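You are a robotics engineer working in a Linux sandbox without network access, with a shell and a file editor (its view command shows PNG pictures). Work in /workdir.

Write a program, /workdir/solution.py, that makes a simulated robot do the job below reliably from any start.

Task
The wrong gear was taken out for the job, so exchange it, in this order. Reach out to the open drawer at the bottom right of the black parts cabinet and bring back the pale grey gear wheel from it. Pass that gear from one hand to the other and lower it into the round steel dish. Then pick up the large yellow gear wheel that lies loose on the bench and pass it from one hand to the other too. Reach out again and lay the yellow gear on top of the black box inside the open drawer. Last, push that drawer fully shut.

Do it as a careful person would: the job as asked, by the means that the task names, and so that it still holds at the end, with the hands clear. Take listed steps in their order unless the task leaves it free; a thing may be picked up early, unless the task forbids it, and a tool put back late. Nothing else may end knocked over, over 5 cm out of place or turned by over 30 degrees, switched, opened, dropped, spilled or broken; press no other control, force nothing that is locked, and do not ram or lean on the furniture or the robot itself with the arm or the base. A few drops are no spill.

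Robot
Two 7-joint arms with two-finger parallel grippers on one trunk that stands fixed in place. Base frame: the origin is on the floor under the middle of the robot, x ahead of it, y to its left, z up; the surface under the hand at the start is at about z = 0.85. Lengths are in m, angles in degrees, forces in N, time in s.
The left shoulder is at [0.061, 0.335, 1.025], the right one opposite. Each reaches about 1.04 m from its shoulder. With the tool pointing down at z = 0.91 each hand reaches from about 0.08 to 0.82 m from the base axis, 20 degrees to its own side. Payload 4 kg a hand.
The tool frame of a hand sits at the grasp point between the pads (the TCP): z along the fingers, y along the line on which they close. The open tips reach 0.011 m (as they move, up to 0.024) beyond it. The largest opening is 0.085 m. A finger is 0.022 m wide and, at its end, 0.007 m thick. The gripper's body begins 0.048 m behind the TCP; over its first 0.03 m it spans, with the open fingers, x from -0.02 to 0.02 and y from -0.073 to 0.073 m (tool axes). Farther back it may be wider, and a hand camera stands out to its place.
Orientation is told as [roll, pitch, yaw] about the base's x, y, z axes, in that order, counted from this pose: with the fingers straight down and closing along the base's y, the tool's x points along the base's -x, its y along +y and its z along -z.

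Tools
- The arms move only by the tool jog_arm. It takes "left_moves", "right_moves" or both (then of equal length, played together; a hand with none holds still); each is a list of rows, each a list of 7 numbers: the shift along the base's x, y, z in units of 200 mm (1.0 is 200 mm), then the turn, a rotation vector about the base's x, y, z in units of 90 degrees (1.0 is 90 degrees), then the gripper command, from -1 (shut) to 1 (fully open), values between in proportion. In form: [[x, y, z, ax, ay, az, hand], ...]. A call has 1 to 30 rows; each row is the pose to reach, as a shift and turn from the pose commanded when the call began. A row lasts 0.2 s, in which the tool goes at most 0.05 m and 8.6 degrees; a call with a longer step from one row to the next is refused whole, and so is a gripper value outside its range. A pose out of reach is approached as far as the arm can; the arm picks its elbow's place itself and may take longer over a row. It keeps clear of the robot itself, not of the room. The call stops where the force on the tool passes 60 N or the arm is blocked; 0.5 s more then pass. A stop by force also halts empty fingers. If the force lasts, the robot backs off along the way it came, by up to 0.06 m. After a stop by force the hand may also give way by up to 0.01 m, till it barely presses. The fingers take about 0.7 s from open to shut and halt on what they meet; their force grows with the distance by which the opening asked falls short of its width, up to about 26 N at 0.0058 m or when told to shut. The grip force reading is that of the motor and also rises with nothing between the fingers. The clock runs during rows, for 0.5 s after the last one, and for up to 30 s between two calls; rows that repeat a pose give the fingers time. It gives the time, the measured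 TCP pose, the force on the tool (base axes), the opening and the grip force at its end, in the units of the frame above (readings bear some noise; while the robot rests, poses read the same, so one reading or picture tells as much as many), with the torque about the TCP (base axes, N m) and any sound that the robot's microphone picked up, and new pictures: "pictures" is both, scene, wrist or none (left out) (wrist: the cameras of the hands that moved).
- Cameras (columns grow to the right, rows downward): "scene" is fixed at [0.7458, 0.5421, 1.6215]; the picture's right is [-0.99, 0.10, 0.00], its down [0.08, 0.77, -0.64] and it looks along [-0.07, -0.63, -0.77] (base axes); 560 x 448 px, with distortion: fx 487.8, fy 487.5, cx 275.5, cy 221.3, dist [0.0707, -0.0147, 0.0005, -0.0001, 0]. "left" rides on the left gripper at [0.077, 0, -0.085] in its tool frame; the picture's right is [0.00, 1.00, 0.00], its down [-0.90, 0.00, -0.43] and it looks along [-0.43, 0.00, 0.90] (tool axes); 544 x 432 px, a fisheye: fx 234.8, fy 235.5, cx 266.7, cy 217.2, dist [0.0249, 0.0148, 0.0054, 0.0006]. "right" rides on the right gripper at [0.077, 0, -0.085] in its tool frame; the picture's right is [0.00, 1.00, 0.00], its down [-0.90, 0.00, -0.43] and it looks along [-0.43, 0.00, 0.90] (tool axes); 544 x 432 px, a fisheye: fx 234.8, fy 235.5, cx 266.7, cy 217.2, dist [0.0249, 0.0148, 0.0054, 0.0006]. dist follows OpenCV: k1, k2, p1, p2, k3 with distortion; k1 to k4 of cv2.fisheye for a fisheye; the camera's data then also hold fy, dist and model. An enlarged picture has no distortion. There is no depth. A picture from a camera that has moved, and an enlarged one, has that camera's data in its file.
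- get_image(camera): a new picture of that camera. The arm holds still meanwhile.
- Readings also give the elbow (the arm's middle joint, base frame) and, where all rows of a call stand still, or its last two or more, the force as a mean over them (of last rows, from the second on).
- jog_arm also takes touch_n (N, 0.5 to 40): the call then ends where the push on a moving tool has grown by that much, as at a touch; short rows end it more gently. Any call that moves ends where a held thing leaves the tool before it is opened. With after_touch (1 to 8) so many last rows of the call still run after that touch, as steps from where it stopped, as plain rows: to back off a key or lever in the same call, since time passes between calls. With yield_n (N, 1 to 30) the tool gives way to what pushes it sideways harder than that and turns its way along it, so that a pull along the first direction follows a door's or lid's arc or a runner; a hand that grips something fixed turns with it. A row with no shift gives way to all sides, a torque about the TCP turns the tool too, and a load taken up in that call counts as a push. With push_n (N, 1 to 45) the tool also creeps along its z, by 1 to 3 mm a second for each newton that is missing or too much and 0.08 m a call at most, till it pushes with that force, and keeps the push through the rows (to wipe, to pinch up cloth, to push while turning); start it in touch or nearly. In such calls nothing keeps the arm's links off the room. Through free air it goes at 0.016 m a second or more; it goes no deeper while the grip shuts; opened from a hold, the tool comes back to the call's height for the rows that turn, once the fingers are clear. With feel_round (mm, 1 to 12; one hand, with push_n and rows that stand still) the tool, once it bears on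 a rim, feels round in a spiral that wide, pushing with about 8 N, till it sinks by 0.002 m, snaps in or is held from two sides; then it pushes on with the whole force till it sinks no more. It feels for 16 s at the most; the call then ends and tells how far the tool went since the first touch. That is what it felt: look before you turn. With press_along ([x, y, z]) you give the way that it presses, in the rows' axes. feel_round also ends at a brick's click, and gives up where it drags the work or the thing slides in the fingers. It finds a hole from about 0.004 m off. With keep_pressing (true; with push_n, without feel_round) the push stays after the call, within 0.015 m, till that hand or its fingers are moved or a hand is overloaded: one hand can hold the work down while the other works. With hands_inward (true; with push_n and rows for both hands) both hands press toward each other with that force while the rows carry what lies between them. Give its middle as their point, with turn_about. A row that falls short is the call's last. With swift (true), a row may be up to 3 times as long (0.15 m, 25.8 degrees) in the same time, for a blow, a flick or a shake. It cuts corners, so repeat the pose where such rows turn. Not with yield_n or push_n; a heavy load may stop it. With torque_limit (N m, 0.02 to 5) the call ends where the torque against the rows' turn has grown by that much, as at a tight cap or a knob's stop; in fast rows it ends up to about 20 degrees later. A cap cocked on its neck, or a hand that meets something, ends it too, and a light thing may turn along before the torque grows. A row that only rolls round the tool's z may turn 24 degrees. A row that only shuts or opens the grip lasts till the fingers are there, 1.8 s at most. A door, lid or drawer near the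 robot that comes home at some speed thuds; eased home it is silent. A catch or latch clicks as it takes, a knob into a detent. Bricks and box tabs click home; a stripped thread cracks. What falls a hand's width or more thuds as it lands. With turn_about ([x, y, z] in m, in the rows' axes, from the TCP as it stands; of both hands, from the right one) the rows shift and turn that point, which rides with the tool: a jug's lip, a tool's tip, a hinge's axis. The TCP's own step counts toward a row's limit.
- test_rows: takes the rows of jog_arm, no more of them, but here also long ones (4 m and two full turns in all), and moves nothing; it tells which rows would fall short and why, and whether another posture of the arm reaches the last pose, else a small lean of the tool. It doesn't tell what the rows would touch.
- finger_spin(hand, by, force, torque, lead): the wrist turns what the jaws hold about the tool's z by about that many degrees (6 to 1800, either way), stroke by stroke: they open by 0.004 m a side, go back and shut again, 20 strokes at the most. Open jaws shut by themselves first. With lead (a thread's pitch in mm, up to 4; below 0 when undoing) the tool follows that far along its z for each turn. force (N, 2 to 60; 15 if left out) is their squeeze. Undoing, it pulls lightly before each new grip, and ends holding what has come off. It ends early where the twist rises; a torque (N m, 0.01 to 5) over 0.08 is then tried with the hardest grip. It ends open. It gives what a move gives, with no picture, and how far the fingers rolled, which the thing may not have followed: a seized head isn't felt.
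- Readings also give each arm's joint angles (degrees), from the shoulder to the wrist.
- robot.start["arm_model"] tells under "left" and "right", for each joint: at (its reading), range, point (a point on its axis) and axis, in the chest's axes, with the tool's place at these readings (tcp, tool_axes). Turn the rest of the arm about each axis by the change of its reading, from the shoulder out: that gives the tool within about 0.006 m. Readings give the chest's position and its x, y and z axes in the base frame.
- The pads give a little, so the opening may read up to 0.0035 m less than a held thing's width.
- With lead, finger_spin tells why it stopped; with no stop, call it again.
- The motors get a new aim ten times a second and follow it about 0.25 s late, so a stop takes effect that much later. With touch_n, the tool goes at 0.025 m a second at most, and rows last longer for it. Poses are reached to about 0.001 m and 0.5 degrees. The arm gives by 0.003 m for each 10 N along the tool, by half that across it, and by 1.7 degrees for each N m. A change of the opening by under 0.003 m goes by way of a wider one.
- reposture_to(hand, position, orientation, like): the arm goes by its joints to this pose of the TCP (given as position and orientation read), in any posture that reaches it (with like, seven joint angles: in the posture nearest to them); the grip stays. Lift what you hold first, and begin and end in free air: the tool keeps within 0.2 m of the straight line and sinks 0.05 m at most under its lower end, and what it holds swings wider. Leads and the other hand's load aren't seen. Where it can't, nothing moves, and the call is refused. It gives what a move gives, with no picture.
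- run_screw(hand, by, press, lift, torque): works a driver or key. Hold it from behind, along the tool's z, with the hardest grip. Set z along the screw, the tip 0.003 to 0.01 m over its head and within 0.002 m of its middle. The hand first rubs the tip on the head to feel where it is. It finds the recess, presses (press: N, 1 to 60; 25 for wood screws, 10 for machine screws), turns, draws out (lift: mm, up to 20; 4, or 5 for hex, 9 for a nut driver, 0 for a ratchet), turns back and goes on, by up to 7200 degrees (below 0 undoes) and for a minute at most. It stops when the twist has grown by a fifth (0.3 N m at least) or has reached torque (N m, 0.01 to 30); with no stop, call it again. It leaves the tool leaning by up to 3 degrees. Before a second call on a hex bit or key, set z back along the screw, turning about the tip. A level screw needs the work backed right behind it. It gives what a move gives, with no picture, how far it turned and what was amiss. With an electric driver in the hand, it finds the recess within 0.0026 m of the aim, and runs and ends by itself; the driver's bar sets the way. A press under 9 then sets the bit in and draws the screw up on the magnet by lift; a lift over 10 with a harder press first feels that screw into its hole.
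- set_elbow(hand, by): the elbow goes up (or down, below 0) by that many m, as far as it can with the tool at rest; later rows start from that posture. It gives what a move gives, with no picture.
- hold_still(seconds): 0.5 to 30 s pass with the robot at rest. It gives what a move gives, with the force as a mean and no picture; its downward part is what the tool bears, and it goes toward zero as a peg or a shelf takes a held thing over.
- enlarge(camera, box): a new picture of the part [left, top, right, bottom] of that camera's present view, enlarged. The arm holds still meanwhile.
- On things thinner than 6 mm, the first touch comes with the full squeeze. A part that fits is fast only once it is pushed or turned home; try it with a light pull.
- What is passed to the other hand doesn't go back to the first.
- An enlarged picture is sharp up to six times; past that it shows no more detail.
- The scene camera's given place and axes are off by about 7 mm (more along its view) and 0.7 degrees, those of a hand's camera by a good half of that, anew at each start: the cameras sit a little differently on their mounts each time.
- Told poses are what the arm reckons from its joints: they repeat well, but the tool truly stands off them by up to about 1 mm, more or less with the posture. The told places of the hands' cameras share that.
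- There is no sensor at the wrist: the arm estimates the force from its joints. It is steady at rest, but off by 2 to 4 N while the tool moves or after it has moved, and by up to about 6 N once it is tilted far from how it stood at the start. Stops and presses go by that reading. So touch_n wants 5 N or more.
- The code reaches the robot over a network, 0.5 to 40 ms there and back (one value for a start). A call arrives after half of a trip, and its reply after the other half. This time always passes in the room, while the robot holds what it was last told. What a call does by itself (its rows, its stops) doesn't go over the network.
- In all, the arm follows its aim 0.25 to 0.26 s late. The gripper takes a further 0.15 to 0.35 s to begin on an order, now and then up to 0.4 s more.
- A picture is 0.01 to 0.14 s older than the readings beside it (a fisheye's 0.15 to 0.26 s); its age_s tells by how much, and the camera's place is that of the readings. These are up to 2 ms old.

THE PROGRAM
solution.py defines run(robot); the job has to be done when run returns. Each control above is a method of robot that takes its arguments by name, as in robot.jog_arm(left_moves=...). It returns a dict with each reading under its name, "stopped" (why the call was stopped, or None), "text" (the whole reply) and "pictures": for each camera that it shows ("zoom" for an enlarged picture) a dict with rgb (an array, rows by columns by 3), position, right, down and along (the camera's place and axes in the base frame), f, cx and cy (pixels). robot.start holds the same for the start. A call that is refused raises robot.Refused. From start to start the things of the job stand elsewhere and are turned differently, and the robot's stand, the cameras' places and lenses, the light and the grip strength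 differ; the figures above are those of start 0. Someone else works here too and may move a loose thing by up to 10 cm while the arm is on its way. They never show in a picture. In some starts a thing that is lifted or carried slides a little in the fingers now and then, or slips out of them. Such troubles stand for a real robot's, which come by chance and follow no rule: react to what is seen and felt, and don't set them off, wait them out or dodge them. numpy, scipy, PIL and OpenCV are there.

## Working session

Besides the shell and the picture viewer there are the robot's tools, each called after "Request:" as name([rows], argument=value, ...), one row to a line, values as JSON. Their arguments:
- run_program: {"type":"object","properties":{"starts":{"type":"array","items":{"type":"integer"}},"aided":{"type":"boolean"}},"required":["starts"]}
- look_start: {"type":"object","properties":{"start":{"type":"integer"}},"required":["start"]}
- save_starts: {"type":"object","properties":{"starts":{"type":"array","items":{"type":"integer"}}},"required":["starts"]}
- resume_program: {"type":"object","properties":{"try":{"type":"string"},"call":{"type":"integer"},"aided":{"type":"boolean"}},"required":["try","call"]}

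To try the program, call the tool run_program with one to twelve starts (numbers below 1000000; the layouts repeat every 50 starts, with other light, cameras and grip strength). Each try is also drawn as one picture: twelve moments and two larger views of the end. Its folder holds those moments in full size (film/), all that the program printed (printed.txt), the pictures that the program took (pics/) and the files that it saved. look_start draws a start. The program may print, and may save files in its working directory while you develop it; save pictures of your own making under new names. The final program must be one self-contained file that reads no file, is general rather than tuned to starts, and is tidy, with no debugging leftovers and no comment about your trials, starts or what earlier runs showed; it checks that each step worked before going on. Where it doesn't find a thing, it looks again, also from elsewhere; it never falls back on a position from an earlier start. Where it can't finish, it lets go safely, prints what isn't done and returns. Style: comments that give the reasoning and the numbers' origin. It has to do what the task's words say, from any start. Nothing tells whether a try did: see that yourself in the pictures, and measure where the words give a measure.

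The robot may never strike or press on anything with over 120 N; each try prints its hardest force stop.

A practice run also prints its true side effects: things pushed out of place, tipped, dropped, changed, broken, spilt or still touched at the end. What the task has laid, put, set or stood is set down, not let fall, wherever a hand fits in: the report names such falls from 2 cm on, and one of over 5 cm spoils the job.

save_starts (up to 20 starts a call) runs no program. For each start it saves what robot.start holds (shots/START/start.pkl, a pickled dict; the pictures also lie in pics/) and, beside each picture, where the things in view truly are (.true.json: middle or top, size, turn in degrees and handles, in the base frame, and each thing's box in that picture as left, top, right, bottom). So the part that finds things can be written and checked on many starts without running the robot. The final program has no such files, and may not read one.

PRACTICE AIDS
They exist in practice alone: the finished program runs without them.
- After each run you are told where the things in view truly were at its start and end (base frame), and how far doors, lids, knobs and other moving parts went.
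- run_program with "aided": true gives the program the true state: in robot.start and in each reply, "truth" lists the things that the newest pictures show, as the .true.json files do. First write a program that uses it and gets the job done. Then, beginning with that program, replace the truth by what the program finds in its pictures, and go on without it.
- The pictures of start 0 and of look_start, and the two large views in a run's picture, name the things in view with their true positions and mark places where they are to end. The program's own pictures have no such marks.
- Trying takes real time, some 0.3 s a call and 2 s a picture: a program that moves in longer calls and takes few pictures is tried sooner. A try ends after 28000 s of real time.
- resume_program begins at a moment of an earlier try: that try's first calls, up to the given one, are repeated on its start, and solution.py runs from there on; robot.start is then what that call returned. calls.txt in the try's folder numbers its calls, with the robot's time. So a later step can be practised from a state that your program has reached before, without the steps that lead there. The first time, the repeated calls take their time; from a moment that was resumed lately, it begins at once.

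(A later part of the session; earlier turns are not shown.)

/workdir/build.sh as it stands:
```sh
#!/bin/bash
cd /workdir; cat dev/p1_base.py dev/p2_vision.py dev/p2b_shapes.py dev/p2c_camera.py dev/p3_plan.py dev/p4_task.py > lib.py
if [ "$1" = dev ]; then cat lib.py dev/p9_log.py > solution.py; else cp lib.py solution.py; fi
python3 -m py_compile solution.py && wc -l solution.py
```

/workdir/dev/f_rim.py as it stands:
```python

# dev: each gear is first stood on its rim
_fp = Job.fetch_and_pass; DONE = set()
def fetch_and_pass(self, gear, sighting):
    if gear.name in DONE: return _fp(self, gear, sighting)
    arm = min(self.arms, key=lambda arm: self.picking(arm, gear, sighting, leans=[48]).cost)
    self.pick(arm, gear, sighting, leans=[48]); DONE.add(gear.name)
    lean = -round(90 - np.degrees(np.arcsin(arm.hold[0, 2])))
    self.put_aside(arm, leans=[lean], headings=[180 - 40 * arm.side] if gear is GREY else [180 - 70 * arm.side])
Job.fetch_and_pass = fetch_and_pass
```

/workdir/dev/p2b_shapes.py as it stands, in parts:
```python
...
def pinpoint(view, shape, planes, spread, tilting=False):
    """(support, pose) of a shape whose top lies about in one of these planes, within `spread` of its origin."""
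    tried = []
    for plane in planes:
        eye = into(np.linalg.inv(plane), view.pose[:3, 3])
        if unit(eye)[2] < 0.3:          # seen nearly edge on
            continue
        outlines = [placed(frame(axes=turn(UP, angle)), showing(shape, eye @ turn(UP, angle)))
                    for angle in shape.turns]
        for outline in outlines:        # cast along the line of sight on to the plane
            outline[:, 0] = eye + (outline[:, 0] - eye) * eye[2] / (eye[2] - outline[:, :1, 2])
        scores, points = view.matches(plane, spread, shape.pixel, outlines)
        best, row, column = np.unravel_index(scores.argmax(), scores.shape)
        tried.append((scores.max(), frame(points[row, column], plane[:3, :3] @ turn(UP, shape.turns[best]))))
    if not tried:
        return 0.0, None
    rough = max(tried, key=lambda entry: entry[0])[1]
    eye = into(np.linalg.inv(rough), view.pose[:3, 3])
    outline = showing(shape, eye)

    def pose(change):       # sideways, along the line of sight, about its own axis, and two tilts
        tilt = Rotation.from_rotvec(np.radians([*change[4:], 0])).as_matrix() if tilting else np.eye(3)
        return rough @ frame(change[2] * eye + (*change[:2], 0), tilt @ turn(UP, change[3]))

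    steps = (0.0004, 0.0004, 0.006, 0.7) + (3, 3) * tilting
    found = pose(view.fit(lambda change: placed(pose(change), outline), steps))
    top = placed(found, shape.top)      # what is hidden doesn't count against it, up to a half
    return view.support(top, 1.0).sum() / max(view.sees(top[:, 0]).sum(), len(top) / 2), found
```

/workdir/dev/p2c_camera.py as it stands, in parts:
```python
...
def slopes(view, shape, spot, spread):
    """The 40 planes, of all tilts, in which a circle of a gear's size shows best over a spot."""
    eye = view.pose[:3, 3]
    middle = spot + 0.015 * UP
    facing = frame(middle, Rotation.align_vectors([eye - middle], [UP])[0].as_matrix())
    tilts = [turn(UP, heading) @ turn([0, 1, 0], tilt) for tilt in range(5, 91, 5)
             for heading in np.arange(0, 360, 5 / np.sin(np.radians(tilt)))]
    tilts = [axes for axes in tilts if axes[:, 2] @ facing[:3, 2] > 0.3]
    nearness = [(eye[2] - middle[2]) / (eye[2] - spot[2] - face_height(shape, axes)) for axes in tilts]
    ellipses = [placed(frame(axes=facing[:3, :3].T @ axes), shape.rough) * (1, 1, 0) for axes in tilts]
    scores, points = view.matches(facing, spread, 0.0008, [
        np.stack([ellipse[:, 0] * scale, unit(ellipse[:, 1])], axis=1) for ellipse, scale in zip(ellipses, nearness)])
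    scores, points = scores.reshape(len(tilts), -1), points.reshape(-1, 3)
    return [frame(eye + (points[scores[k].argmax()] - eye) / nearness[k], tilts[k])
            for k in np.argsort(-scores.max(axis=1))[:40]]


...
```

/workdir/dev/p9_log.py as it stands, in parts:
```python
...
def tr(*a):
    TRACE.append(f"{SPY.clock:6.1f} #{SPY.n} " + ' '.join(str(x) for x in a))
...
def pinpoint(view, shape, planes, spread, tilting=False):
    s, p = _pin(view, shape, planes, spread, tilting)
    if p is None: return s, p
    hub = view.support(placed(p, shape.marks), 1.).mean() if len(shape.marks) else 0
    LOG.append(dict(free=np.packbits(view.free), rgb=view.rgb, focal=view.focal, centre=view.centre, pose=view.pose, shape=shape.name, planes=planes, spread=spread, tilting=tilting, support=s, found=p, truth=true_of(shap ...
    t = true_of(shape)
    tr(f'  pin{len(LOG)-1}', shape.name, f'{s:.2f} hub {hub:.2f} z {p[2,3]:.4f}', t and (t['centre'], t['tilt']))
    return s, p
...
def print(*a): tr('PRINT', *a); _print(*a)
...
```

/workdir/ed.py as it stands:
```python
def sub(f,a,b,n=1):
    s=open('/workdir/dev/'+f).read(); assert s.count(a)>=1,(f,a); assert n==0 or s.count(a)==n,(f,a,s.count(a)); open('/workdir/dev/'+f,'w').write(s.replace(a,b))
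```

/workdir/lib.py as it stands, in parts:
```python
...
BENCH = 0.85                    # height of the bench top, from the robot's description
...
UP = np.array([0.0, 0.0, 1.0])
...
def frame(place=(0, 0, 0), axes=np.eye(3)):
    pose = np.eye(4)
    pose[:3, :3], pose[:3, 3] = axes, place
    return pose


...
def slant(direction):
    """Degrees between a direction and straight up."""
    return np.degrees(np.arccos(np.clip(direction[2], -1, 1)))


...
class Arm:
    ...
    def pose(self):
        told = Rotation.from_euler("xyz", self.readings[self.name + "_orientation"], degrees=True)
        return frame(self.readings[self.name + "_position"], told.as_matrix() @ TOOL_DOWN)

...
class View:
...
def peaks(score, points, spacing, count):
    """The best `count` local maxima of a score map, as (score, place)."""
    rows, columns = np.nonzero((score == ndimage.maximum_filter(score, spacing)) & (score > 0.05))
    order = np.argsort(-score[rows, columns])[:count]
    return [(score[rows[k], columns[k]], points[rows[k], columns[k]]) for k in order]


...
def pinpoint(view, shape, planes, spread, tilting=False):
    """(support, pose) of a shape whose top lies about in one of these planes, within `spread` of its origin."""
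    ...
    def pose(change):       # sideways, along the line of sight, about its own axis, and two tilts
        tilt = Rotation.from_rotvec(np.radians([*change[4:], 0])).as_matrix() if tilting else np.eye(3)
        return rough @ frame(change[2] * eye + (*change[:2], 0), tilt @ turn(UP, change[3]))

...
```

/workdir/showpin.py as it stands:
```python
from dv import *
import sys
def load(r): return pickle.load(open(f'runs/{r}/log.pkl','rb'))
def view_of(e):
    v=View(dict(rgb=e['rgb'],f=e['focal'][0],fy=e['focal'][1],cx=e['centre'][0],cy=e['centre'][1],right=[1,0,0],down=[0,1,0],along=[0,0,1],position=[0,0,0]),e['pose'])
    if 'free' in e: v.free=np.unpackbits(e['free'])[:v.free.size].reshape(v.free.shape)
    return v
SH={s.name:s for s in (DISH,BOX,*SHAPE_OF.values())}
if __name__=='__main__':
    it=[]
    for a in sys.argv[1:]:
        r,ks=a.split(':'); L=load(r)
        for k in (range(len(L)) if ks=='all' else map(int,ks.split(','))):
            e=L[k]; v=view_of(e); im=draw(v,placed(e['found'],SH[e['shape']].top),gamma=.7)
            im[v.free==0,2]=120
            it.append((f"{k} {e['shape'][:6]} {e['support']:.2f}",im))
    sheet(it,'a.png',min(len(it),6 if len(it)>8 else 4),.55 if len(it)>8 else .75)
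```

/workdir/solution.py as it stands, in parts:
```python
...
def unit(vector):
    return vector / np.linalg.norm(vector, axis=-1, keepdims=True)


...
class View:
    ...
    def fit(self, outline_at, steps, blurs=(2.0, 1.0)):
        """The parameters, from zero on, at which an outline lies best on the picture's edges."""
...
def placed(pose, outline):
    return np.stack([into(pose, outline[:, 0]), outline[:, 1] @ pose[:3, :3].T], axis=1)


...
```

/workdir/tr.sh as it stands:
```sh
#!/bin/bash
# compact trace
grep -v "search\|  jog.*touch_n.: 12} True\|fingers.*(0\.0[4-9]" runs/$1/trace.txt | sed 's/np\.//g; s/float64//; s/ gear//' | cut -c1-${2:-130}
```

```bash
cd /workdir && f() { ./tr.sh $1 170 | grep -v "jog right {} \|jog left {} \|None err\|free_hands\|pin.* 0\.[012][0-9] hub\|pin.* -0\..* hub\| find "; }; f 019_start56 | sed -n '3,52p' | cut -c1-125; echo; ./tr.sh 019_start60 150 | sed -n '/put_aside/,$p' | grep -v "None err\|free_hands\|pin.* 0\.[01][0-9] hub\|pin.* -0\..* hub\| find " | head -16
```

```text
  52.5 #20   pin0 grey 0.81 hub 0.87 z 0.9070 ([0.773, -0.231, 0.903], 0)
  52.5 #20  inspect right ([0.772, -0.2324, 0.898], True_, 0) err [-1.0, -1.4]
  53.7 #22   pin1 black box 0.91 hub 0.00 z 0.8941 ([0.777, -0.229, 0.886], 0)
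  53.7 #22  inspect right ([0.7754, -0.2302, 0.898], (0.3), 0) err [-1.6, -1.2]
  60.7 #25   pin2 black box 0.90 hub 0.00 z 0.9143 ([0.777, -0.229, 0.886], 0)
  60.7 #25  inspect scene ([0.7797, -0.2718, 0.898], (0.1), 0) err [2.7, -42.8]
  60.7 #28   pin3 steel dish 0.98 hub 0.00 z 0.8884 ([0.49, 0.17, 0.867], 0)
  60.7 #28  inspect scene ([0.4892, 0.1674, 0.854], True, 0) err [-0.8, -2.6]
  60.7 #30   pin4 grey 0.73 hub 0.60 z 0.9078 ([0.773, -0.231, 0.903], 0)
  60.7 #30  inspect scene ([0.7715, -0.2329, 0.898], True_, 0) err [-1.5, -1.9]
  60.7 #30 pick right grey 
  72.8 #37   pin5 black box 0.92 hub 0.00 z 0.8953 ([0.777, -0.229, 0.886], 0)
  72.8 #37  inspect right ([0.7766, -0.2302, 0.898], (-0.2), 0) err [-0.4, -1.2]
  73.9 #39   pin6 grey 0.76 hub 0.94 z 0.9065 ([0.773, -0.231, 0.903], 0)
  73.9 #39  inspect right ([0.7732, -0.232, 0.898], True_, 0) err [0.2, -1.0]
  76.3 #42   pin7 grey 0.87 hub 0.86 z 0.9059 ([0.773, -0.231, 0.903], 0)
  76.3 #42  inspect right ([0.7734, -0.2314, 0.898], True_, 0) err [0.4, -0.4]
  77.1 #43  stance right cost 121 lean 48 head 0 stretch 0.501
  82.3 #47   jog right {'touch_n': 8} True miss [0.6, 0.3, 2.3] [-2.1, -0.4, 4.6]
  84.6 #49  fingers right (0,) 0.0481 lag [0.7, 0.5, -0.2] [0.7659, -0.2309, 0.92]
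  87.8 #53   pin8 grey 0.83 hub 0.95 z 1.0053 ([0.702, -0.231, 1.003], 0)
  87.8 #53  grip right moved [-0.7, -0.0, 0.5] [0.1, 0.8] w 0.0481 err [0.4, -0.4, -1.2]
  87.8 #53 put_aside right
 108.3 #58   jog right {'touch_n': 8} True miss [-0.0, 0.2, 3.4] [-3.4, -0.6, 7.3]
 121.6 #81   pin22 grey 0.53 hub -0.02 z 0.8830 ([0.526, -0.059, 0.874], 90)
 121.6 #81  inspect scene ([0.5295, -0.0583, 0.85], False_, 90) err [3.5, 0.7]
 121.6 #81 pick left grey 
 141.2 #88   pin23 grey 0.39 hub 0.02 z 0.8754 ([0.526, -0.059, 0.874], 90)
 141.2 #88  inspect left ([0.5311, -0.0568, 0.85], False_, 91) err [5.1, 2.2]
 145.2 #91   pin24 grey 0.50 hub 0.02 z 0.8749 ([0.526, -0.059, 0.874], 90)
 145.2 #91  inspect left ([0.5308, -0.0564, 0.85], False_, 90) err [4.8, 2.6]
 147.4 #92  stance left cost 17 lean 75 head 41 stretch 0.641
 152.4 #96   jog left {'touch_n': 8} True miss [0.1, 0.3, -0.1] [0.6, -0.9, 0.8]
 154.8 #98  fingers left (0,) 0.0473 lag [0.1, 0.2, 0.3] [0.531, -0.0554, 0.8872]
 158.1 #102   pin25 grey 0.74 hub 0.01 z 0.9756 ([0.579, -0.013, 0.976], 90)
 158.1 #102  grip left moved [-1.9, 0.1, 0.4] [-0.1, 0.2] w 0.0473 err [2.2, 1.1, -0.4]
 158.1 #102 put_aside left
 172.2 #108   jog left {'touch_n': 8} True miss [0.3, -0.3, 4.4] [-0.6, -0.4, 4.3]
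 189.0 #124   pin32 grey 0.58 hub 0.11 z 0.8540 ([0.542, -0.04, 0.852], 180)
 189.0 #124  inspect scene ([0.5406, -0.0425, 0.85], False_, 0) err [-1.4, -2.5]
 189.0 #124 pick right grey 
 204.1 #131   pin33 grey 0.54 hub 0.03 z 0.8568 ([0.542, -0.04, 0.852], 180)
 204.1 #131  inspect right ([0.542, -0.0406, 0.85], False_, 0) err [0.0, -0.6]
 206.7 #134   pin34 grey 0.74 hub 0.00 z 0.8575 ([0.542, -0.04, 0.852], 180)
 206.7 #134  inspect right ([0.5421, -0.0403, 0.85], False_, 0) err [0.1, -0.3]
 207.8 #135  stance right cost 0 lean 0 head 0 stretch 0.589
 211.6 #138   jog right {'touch_n': 8} True miss [0.5, 0.5, 2.4] [-2.3, -0.7, 5.2]
 213.9 #140  fingers right (0,) 0.0473 lag [0.2, 0.4, 1.4] [0.5423, -0.0399, 0.873]
 217.2 #144   pin35 grey 0.79 hub -0.04 z 0.9594 ([0.471, -0.041, 0.954], 178)
 217.2 #144  grip right moved [-0.1, 0.0, 2.6] [1.5, 1.1] w 0.0473 err [0.7, 0.5, 1.9]

  89.5 #53 put_aside right
 109.6 #58   jog right {'touch_n': 8} True miss [0.7, 0.6, 2.8] [1.3, 0.0, 7.0]
 123.5 #80   pin21 grey 0.21 hub 0.34 z 0.8952 ([0.556, -0.01, 0.874], 90)
 123.5 #81   pin22 grey 0.65 hub 0.95 z 0.8708 ([0.556, -0.01, 0.874], 90)
 123.5 #81  inspect scene ([0.5585, -0.0121, 0.85], True_, 90) err [2.5, -2.1]
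 123.5 #81 pick left grey 
 143.1 #88 PRINT Looking again: the grey has moved.
 155.9 #108   pin37 grey 0.65 hub 0.95 z 0.8707 ([0.556, -0.01, 0.874], 90)
 155.9 #108  inspect scene ([0.5585, -0.0121, 0.85], True_, 90) err [2.5, -2.1]
 155.9 #108 pick left grey 
 175.8 #115 PRINT Looking again: the grey has moved.
 189.4 #136   pin52 grey 0.65 hub 0.95 z 0.8710 ([0.556, -0.01, 0.874], 90)
 189.4 #136  inspect scene ([0.5585, -0.0121, 0.85], True_, 90) err [2.5, -2.1]
 189.4 #136 pick left grey 
 209.2 #143 PRINT Looking again: the grey has moved.
 222.8 #164   pin67 grey 0.65 hub 0.95 z 0.8708 ([0.556, -0.01, 0.874], 90)
```

```bash
cd /workdir && grep "#88 " runs/019_start60/trace.txt | cut -c1-150; python3 showpin.py 019_start56:23,24 019_start60:22,23
```

```text
 143.1 #88   pin23 grey gear 0.10 hub 0.02 z 0.8513 ([0.556, -0.01, 0.874], 90)
 143.1 #88  inspect left None err None
 143.1 #88 PRINT Looking again: the grey gear has moved.
 143.1 #88 free_hands
```

View /workdir/a.png

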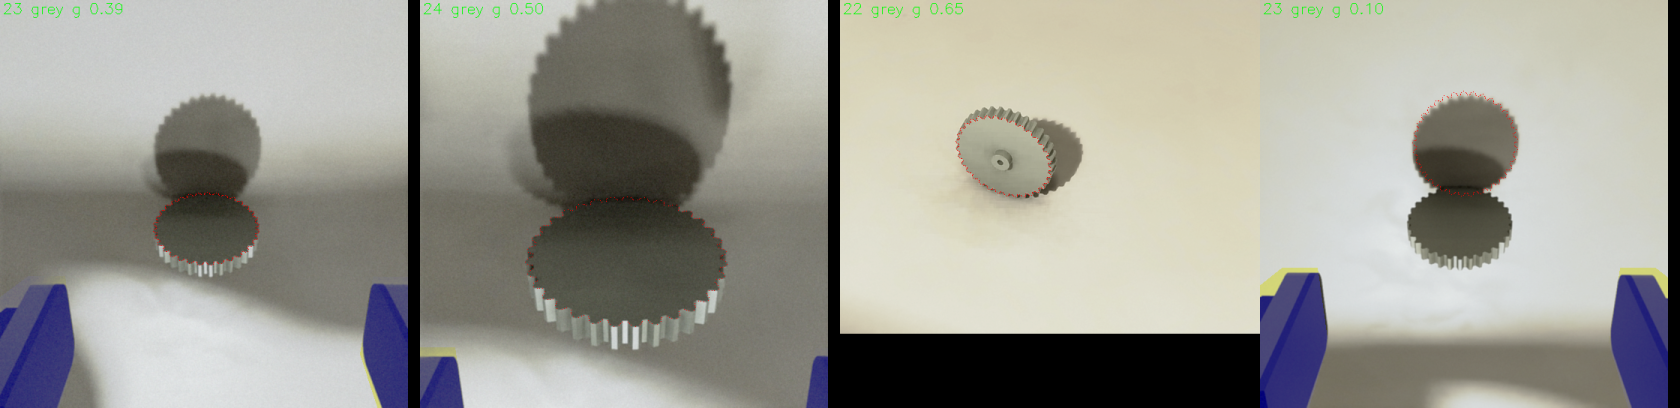

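```bash
cd /workdir && python3 - <<'EOF'
from ed import sub
sub('p2c_camera.py', '''    """The 40 planes, of all tilts, in which a circle of a gear's size shows best over a spot."""''',
'''    """The planes, of all tilts, in which a circle of a gear's size shows best about a spot.

    They come from three separate places, since the gear's shadow is an oval too.
    """''')
sub('p2c_camera.py', '''    scores, points = scores.reshape(len(tilts), -1), points.reshape(-1, 3)
    return [frame(eye + (points[scores[k].argmax()] - eye) / nearness[k], tilts[k])
            for k in np.argsort(-scores.max(axis=1))[:40]]
''', '''    planes = []
    for _, centre in peaks(scores.max(axis=0), points, 25, 3):
        close = np.linalg.norm(points - centre, axis=-1) < 0.006
        planes += [frame(eye + (points[close][scores[k, close].argmax()] - eye) / nearness[k], tilts[k])
                   for k in np.argsort(-scores[:, close].max(axis=1))[:35]]
    return planes
''')
EOF
./build.sh dev; cat > t12.py <<'EOF'
from showpin import *
for r in ('019_start56','019_start60','019_start68'):
    L=load(r); seen=set()
    for k,e in enumerate(L):
        if len(e['planes'])!=40 or (r=='019_start60' and k>23): continue
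        v=view_of(e); sh=SH[e['shape']]; ray=v.pose[:3,:3]@np.r_[(v.size/2-v.centre)/v.focal,1]; near=v.pose[:3,3]+ray*(BENCH+.007-v.pose[2,3])/ray[2]-.007*UP
        t=time.time(); s,p=pinpoint(v,sh,slopes(v,sh,near,.055 if k!=24 else .027),.005,True)
        print(r,k,e['shape'][:4],f"{e['support']:.2f} -> {s:.2f}",None if p is None else (p[:3,3],round(slant(p[:3,2]))),e['truth'] and (e['truth']['centre'],e['truth']['tilt']),round(time.time()-t,1))
EOF
python3 t12.py; grep -c . runs/019_start68/trace.txt; grep "PRINT\|put_aside\|, [1-9][0-9]) err" runs/019_start{56,68}/trace.txt | cut -c6-150
```

```text
1290 solution.py
019_start56 21 grey 0.09 -> 1.00 (array([ 0.701, -1.042,  0.429]), 93) ([0.526, -0.059, 0.874], 90) 6.1
019_start56 22 grey 0.53 -> 0.53 (array([ 0.532, -0.047,  0.883]), 90) ([0.526, -0.059, 0.874], 90) 4.1
019_start56 23 grey 0.39 -> 0.39 (array([ 0.532, -0.056,  0.875]), 91) ([0.526, -0.059, 0.874], 90) 3.0
019_start56 24 grey 0.50 -> 0.50 (array([ 0.531, -0.056,  0.875]), 90) ([0.526, -0.059, 0.874], 90) 3.3
019_start60 21 grey 0.21 -> 0.22 (array([ 0.862, -0.001,  0.876]), 17) ([0.556, -0.01, 0.874], 90) 4.4
019_start60 22 grey 0.65 -> 0.65 (array([ 0.56 , -0.009,  0.871]), 90) ([0.556, -0.01, 0.874], 90) 4.3
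019_start60 23 grey 0.10 -> 0.45 (array([ 0.56 , -0.006,  0.874]), 91) ([0.556, -0.01, 0.874], 90) 2.9
164
019_start56/trace.txt:  87.8 #53 put_aside right
019_start56/trace.txt: 121.6 #81  inspect scene ([0.5295, -0.0583, 0.85], np.False_, 90) err [3.5, 0.7]
019_start56/trace.txt: 141.2 #88  inspect left ([0.5311, -0.0568, 0.85], np.False_, 91) err [5.1, 2.2]
019_start56/trace.txt: 145.2 #91  inspect left ([0.5308, -0.0564, 0.85], np.False_, 90) err [4.8, 2.6]
019_start56/trace.txt: 158.1 #102 put_aside left
019_start56/trace.txt: 327.1 #211 put_aside left
019_start56/trace.txt: 330.9 #212 PRINT Looking again: the yellow gear slipped from the left hand.
019_start56/trace.txt: 493.7 #307 PRINT The gears are exchanged and the drawer is shut.
019_start68/trace.txt:  94.8 #58 put_aside right
019_start68/trace.txt: 102.5 #59 PRINT Looking again: the grey gear slipped from the right hand.
019_start68/trace.txt: 248.8 #154 put_aside right
019_start68/trace.txt: 253.3 #155 PRINT Looking again: the yellow gear slipped from the right hand.
019_start68/trace.txt: 407.7 #244 PRINT The gears are exchanged and the drawer is shut.
```

```bash
cd /workdir && python3 - <<'EOF'
from ed import sub
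sub('p2b_shapes.py', '''    found = pose(view.fit(lambda change: placed(pose(change), outline), steps))
''', '''    change = view.fit(lambda trial: placed(pose(trial), outline), steps)
    found = pose(change)
    if abs(change[2]) > 0.12 or unit(view.pose[:3, 3] - found[:3, 3]) @ found[:3, 2] < 0.25:
        return 0.0, None                # the outline has shrunk or flattened on to some other edge
''')
sub('p9_log.py', "    if p is None: return s, p\n", "    if p is None: tr('  pin- rejected', shape.name); return s, p\n")
EOF
./build.sh dev; cat dev/f_rim.py >> solution.py
```

```text
1293 solution.py
```

Request:
run_program(starts=[60,61,62], aided=true)

```text
start 60: the program ran to its end; ended at 584 s after 362 calls; force stops 0; side effects: none; picture: runs/020_start60/film.png
truly, at the start (base frame, m): large gear wheel middle [0.823, -0.081, 0.903], turned -90.0 degrees; parts dish middle [0.523, 0.249, 0.867], turned 157.0 degrees; large gear wheel middle [0.703, -0.146, 0.855], turned 86.0 degrees; project box middle [0.827, -0.079, 0.886], turned -90.0 degrees; bottom-row far-right drawer middle [0.853, -0.079, 0.889], slid to 0.115 (shut 0.0, open 0.118); sweep button middle [0.537, 0.458, 0.883], slid to -0.0 (shut 0.0, open 0.003); battery pack middle [0.591, 0.462, 0.896], turned -90.0 degrees; servo tester switch middle [0.537, 0.494, 0.882], turned to -12.0 degrees (shut -12.0, open 12.0); servo tester middle [0.565, 0.5, 0.884], turned -90.0 degrees; servo horn middle [0.599, 0.528, 0.921], turned to -0.0 degrees (shut -92.0, open 92.0); servo angle dial middle [0.541, 0.538, 0.889], turned to -0.0 degrees (shut -90.0, open 90.0)
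truly, at the end (base frame, m): large gear wheel middle [0.525, 0.249, 0.859], turned 167.0 degrees; parts dish middle [0.523, 0.249, 0.867], turned 157.0 degrees; large gear wheel middle [0.942, -0.081, 0.903], turned -169.0 degrees; project box middle [0.941, -0.079, 0.886], turned -90.0 degrees; bottom-row far-right drawer middle [0.969, -0.079, 0.889], slid to 0.0 (shut 0.0, open 0.118); servo angle dial middle [0.541, 0.538, 0.889], turned to -0.0 degrees (shut -90.0, open 90.0); servo tester switch middle [0.537, 0.494, 0.882], turned to -12.0 degrees (shut -12.0, open 12.0); sweep button middle [0.537, 0.458, 0.883], slid to -0.0 (shut 0.0, open 0.003); servo tester middle [0.565, 0.5, 0.884], turned -90.0 degrees; jumper wire middle [0.529, 0.701, 0.852], turned -55.0 degrees; servo horn middle [0.599, 0.528, 0.921], turned to -0.0 degrees (shut -92.0, open 92.0); practice board middle [0.57, 0.64, 0.858], turned -86.0 degrees; battery pack middle [0.591, 0.462, 0.896], turned -90.0 degrees; flux brush middle [0.538, 0.775, 0.866], turned -32.0 degrees; jumper wire middle [0.57, 0.729, 0.852], turned -15.0 degrees; alcohol dispenser dish middle [0.55, 0.85, 0.95], slid to -0.0 (shut 0.0, open 0.007)
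truly, parts that move: bottom-row far-right drawer slides from 0 (shut) to 118 (open) mm: 115 at the start, -0 to 115.2 on the way, 0 at the end; sweep button slides from 0 (shut) to 3 (open) mm: -0 at the start, -0 to -0 on the way, -0 at the end; servo tester switch turns from -12 (shut) to 12 (open) degrees: -12 at the start, -12 to -12 on the way, -12 at the end; servo horn turns from -92 (shut) to 92 (open) degrees: -0 at the start, -0 to -0 on the way, -0 at the end; servo angle dial turns from -90 (shut) to 90 (open) degrees: -0 at the start, -0 to -0 on the way, -0 at the end; alcohol dispenser dish slides from 0 (shut) to 7 (open) mm: -0 at the start, -0 to -0 on the way, -0 at the end; fourth-lowest-row far-right drawer slides from 0 (shut) to 118 (open) mm: 0 at the start, 0 to 0 on the way, 0 at the end; fifth-lowest-row far-right drawer slides from 0 (shut) to 118 (open) mm: 4 at the start, 4 to 4 on the way, 4 at the end
The gears are exchanged and the drawer is shut.

start 61: the program ran to its end; ended at 686 s after 457 calls; force stops 0; side effects: none; picture: runs/020_start61/film.png
truly, at the start (base frame, m): large gear wheel middle [0.773, -0.031, 0.903], turned -90.0 degrees; parts dish middle [0.524, 0.056, 0.867], turned 148.0 degrees; large gear wheel middle [0.497, -0.341, 0.855], turned 163.0 degrees; project box middle [0.777, -0.029, 0.886], turned -90.0 degrees; bottom-row far-right drawer middle [0.803, -0.029, 0.889], slid to 0.115 (shut 0.0, open 0.118)
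truly, at the end (base frame, m): large gear wheel middle [0.485, -0.078, 0.874], turned 130.0 degrees; parts dish middle [0.524, 0.056, 0.867], turned 148.0 degrees; large gear wheel middle [0.497, -0.341, 0.855], turned 163.0 degrees; project box middle [0.777, -0.029, 0.886], turned -90.0 degrees; bottom-row far-right drawer middle [0.803, -0.029, 0.889], slid to 0.1149 (shut 0.0, open 0.118); servo tester switch middle [0.487, 0.544, 0.882], turned to -12.0 degrees (shut -12.0, open 12.0); servo angle dial middle [0.491, 0.588, 0.889], turned to -0.0 degrees (shut -90.0, open 90.0); sweep button middle [0.487, 0.508, 0.883], slid to -0.0 (shut 0.0, open 0.003); servo tester middle [0.515, 0.55, 0.884], turned -90.0 degrees; servo horn middle [0.549, 0.578, 0.921], turned to -0.0 degrees (shut -92.0, open 92.0); battery pack middle [0.541, 0.512, 0.896], turned -90.0 degrees; practice board middle [0.52, 0.69, 0.858], turned -86.0 degrees; jumper wire middle [0.479, 0.751, 0.852], turned -55.0 degrees; flux brush middle [0.488, 0.825, 0.866], turned -32.0 degrees; jumper wire middle [0.52, 0.779, 0.852], turned -15.0 degrees; three-way terminal block middle [0.578, 0.715, 0.857], turned -62.0 degrees
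truly, parts that move: bottom-row far-right drawer slides from 0 (shut) to 118 (open) mm: 115 at the start, 114.8 to 115 on the way, 114.9 at the end; sweep button slides from 0 (shut) to 3 (open) mm: -0 at the start, -0 to -0 on the way, -0 at the end; servo tester switch turns from -12 (shut) to 12 (open) degrees: -12 at the start, -12 to -12 on the way, -12 at the end; servo horn turns from -92 (shut) to 92 (open) degrees: -0 at the start, -0 to -0 on the way, -0 at the end; servo angle dial turns from -90 (shut) to 90 (open) degrees: -0 at the start, -0 to -0 on the way, -0 at the end; fifth-lowest-row far-right drawer slides from 0 (shut) to 118 (open) mm: 4 at the start, 4 to 4 on the way, 4 at the end; fourth-lowest-row far-right drawer slides from 0 (shut) to 118 (open) mm: 0 at the start, 0 to 0 on the way, 0 at the end; motors drawer slides from 0 (shut) to 118 (open) mm: 0 at the start, 0 to 0 on the way, 0 at the end
Stopped: the grey gear is nowhere to be seen. Not done: grey gear into the dish; yellow gear on to the box; drawer shut.

start 62: the program ran to its end; ended at 730 s after 510 calls; force stops 0; side effects: none; picture: runs/020_start62/film.png
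truly, at the start (base frame, m): large gear wheel middle [0.923, 0.119, 0.903], turned -90.0 degrees; parts dish middle [0.606, 0.142, 0.867], turned 153.0 degrees; large gear wheel middle [0.62, -0.174, 0.855], turned 41.0 degrees; project box middle [0.927, 0.121, 0.886], turned -90.0 degrees; bottom-row far-right drawer middle [0.953, 0.121, 0.889], slid to 0.115 (shut 0.0, open 0.118)
truly, at the end (base frame, m): large gear wheel middle [0.557, 0.003, 0.874], turned 50.0 degrees; parts dish middle [0.606, 0.142, 0.867], turned 153.0 degrees; large gear wheel middle [0.62, -0.174, 0.855], turned 41.0 degrees; project box middle [0.927, 0.121, 0.886], turned -90.0 degrees; bottom-row far-right drawer middle [0.954, 0.121, 0.889], slid to 0.1149 (shut 0.0, open 0.118); sweep button middle [0.637, 0.658, 0.883], slid to -0.0 (shut 0.0, open 0.003); servo tester switch middle [0.637, 0.694, 0.882], turned to -12.0 degrees (shut -12.0, open 12.0)
truly, parts that move: bottom-row far-right drawer slides from 0 (shut) to 118 (open) mm: 115 at the start, 114.7 to 115 on the way, 114.9 at the end; sweep button slides from 0 (shut) to 3 (open) mm: -0 at the start, -0 to -0 on the way, -0 at the end; servo tester switch turns from -12 (shut) to 12 (open) degrees: -12 at the start, -12 to -12 on the way, -12 at the end; servo angle dial turns from -90 (shut) to 90 (open) degrees: -0 at the start, -0 to -0 on the way, -0 at the end; servo horn turns from -92 (shut) to 92 (open) degrees: -0 at the start, -0 to -0 on the way, -0 at the end; third-lowest-row centre-right drawer slides from 0 (shut) to 118 (open) mm: 0 at the start, 0 to 0 on the way, 0 at the end; third-lowest-row far-right drawer slides from 0 (shut) to 118 (open) mm: 0 at the start, 0 to 0 on the way, 0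 at the end; fourth-lowest-row seventh-from-left drawer slides from 0 (shut) to 118 (open) mm: 0 at the start, 0 to 0 on the way, 0 at the end
Stopped: the grey gear is nowhere to be seen. Not done: grey gear into the dish; yellow gear on to the box; drawer shut.
```

```bash
cd /workdir && for s in 60 61 62; do echo == $s; grep -B1 ", [1-9][0-9]) err" runs/020_start$s/trace.txt | grep -v "^--" | sed 's/np\.//g; s/ gear//' | cut -c1-110; grep "PRINT\|put_aside\|REFUSED\|hand_over" runs/020_start$s/trace.txt | cut -c1-100 | tr '\n' ';'; done
```

```text
== 60
 122.4 #81   pin21 grey 0.66 hub 0.95 z 0.8711 ([0.56, -0.014, 0.874], 90)
 122.4 #81  inspect scene ([0.5616, -0.0161, 0.85], True_, 90) err [1.6, -2.1]
 149.0 #89   pin22 grey 0.46 hub 0.03 z 0.8747 ([0.56, -0.014, 0.874], 90)
 149.0 #89  inspect left ([0.5631, -0.0107, 0.85], False_, 91) err [3.1, 3.3]
 154.5 #92   pin23 grey 0.65 hub 0.07 z 0.8739 ([0.56, -0.014, 0.874], 90)
 154.5 #92  inspect left ([0.5639, -0.0105, 0.85], False_, 91) err [3.9, 3.5]
 364.8 #239   pin55 yellow 0.61 hub 0.96 z 0.8658 ([0.569, -0.012, 0.867], 90)
 364.8 #239  inspect scene ([0.5714, -0.0138, 0.85], True_, 90) err [2.4, -1.8]
 386.1 #246   pin56 yellow 0.55 hub 0.08 z 0.8678 ([0.569, -0.012, 0.867], 90)
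 386.1 #246  inspect left ([0.5699, -0.0078, 0.85], False_, 91) err [0.9, 4.2]
 390.6 #249   pin57 yellow 0.77 hub 0.00 z 0.8674 ([0.569, -0.012, 0.867], 90)
 390.6 #249  inspect left ([0.5704, -0.0073, 0.85], False_, 91) err [1.4, 4.7]
  89.4 #53 put_aside right; 168.1 #102 put_aside left; 229.3 #142 hand_over right; 335.7 #209 put_aside right; 403.9 #259 put_aside left; 462.4 #296 hand_over left; 584.2 #362 PRINT The gears are exchanged and the drawer is shut.;== 61
  91.1 #55 put_aside right; 685.6 #457 PRINT Stopped: the grey gear is nowhere to be seen. Not done: grey gear into the dish; y;== 62
 159.5 #117 put_aside left; 729.8 #510 PRINT Stopped: the grey gear is nowhere to be seen. Not done: grey gear into the dish; y;
```

```bash
cd /workdir && ls && ls dev runs | head -100 && cat build.sh tr.sh && wc -l dev/p*.py
```

```text
__pycache__
a.png
b.png
build.sh
dev
dv.py
e1.py
e2.py
ed.py
kin.py
lib.py
m0.png
m1.png
m2.png
mont.py
pics
runs
shots
showlog.py
showpin.py
solution.py
start0
t1.py
t10.py
t11.py
t12.py
t2.py
t3.py
t4.py
t5.py
t6.py
t7.py
t8.py
t9.py
tab.py
tr.sh
tri.py
dev:
aided1.py
f_exp.py
f_rim.py
f_turn.py
p1_base.py
p2_vision.py
p2b_shapes.py
p2c_camera.py
p3_data.py
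p3_exp.py
p3_plan.py
p4_task.py
p9_log.py

runs:
002_start1
004_start2
004_start22
005_start2
006_start3
007_start3
008_start0
008_start17
009_start11
009_start20
009_start25
009_start28
010_start1
010_start17
011_start1
011_start17
012_start0
012_start13
012_start4
012_start8
013_start8
014_start2
014_start4
014_start5
014_start8
015_start0
015_start13
016_start0
017_start0
018_start53
018_start56
018_start57
018_start59
018_start60
018_start61
018_start62
018_start64
018_start65
018_start66
018_start68
018_start69
019_start56
019_start60
019_start68
020_start60
020_start61
020_start62
#!/bin/bash
cd /workdir; cat dev/p1_base.py dev/p2_vision.py dev/p2b_shapes.py dev/p2c_camera.py dev/p3_plan.py dev/p4_task.py > lib.py
if [ "$1" = dev ]; then cat lib.py dev/p9_log.py > solution.py; else cp lib.py solution.py; fi
python3 -m py_compile solution.py && wc -l solution.py
#!/bin/bash
# compact trace
grep -v "search\|  jog.*touch_n.: 12} True\|fingers.*(0\.0[4-9]" runs/$1/trace.txt | sed 's/np\.//g; s/float64//; s/ gear//' | cut -c1-${2:-130}
  302 dev/p1_base.py
  133 dev/p2_vision.py
   70 dev/p2b_shapes.py
  174 dev/p2c_camera.py
   29 dev/p3_data.py
  124 dev/p3_exp.py
  156 dev/p3_plan.py
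  383 dev/p4_task.py
   75 dev/p9_log.py
 1446 total
```

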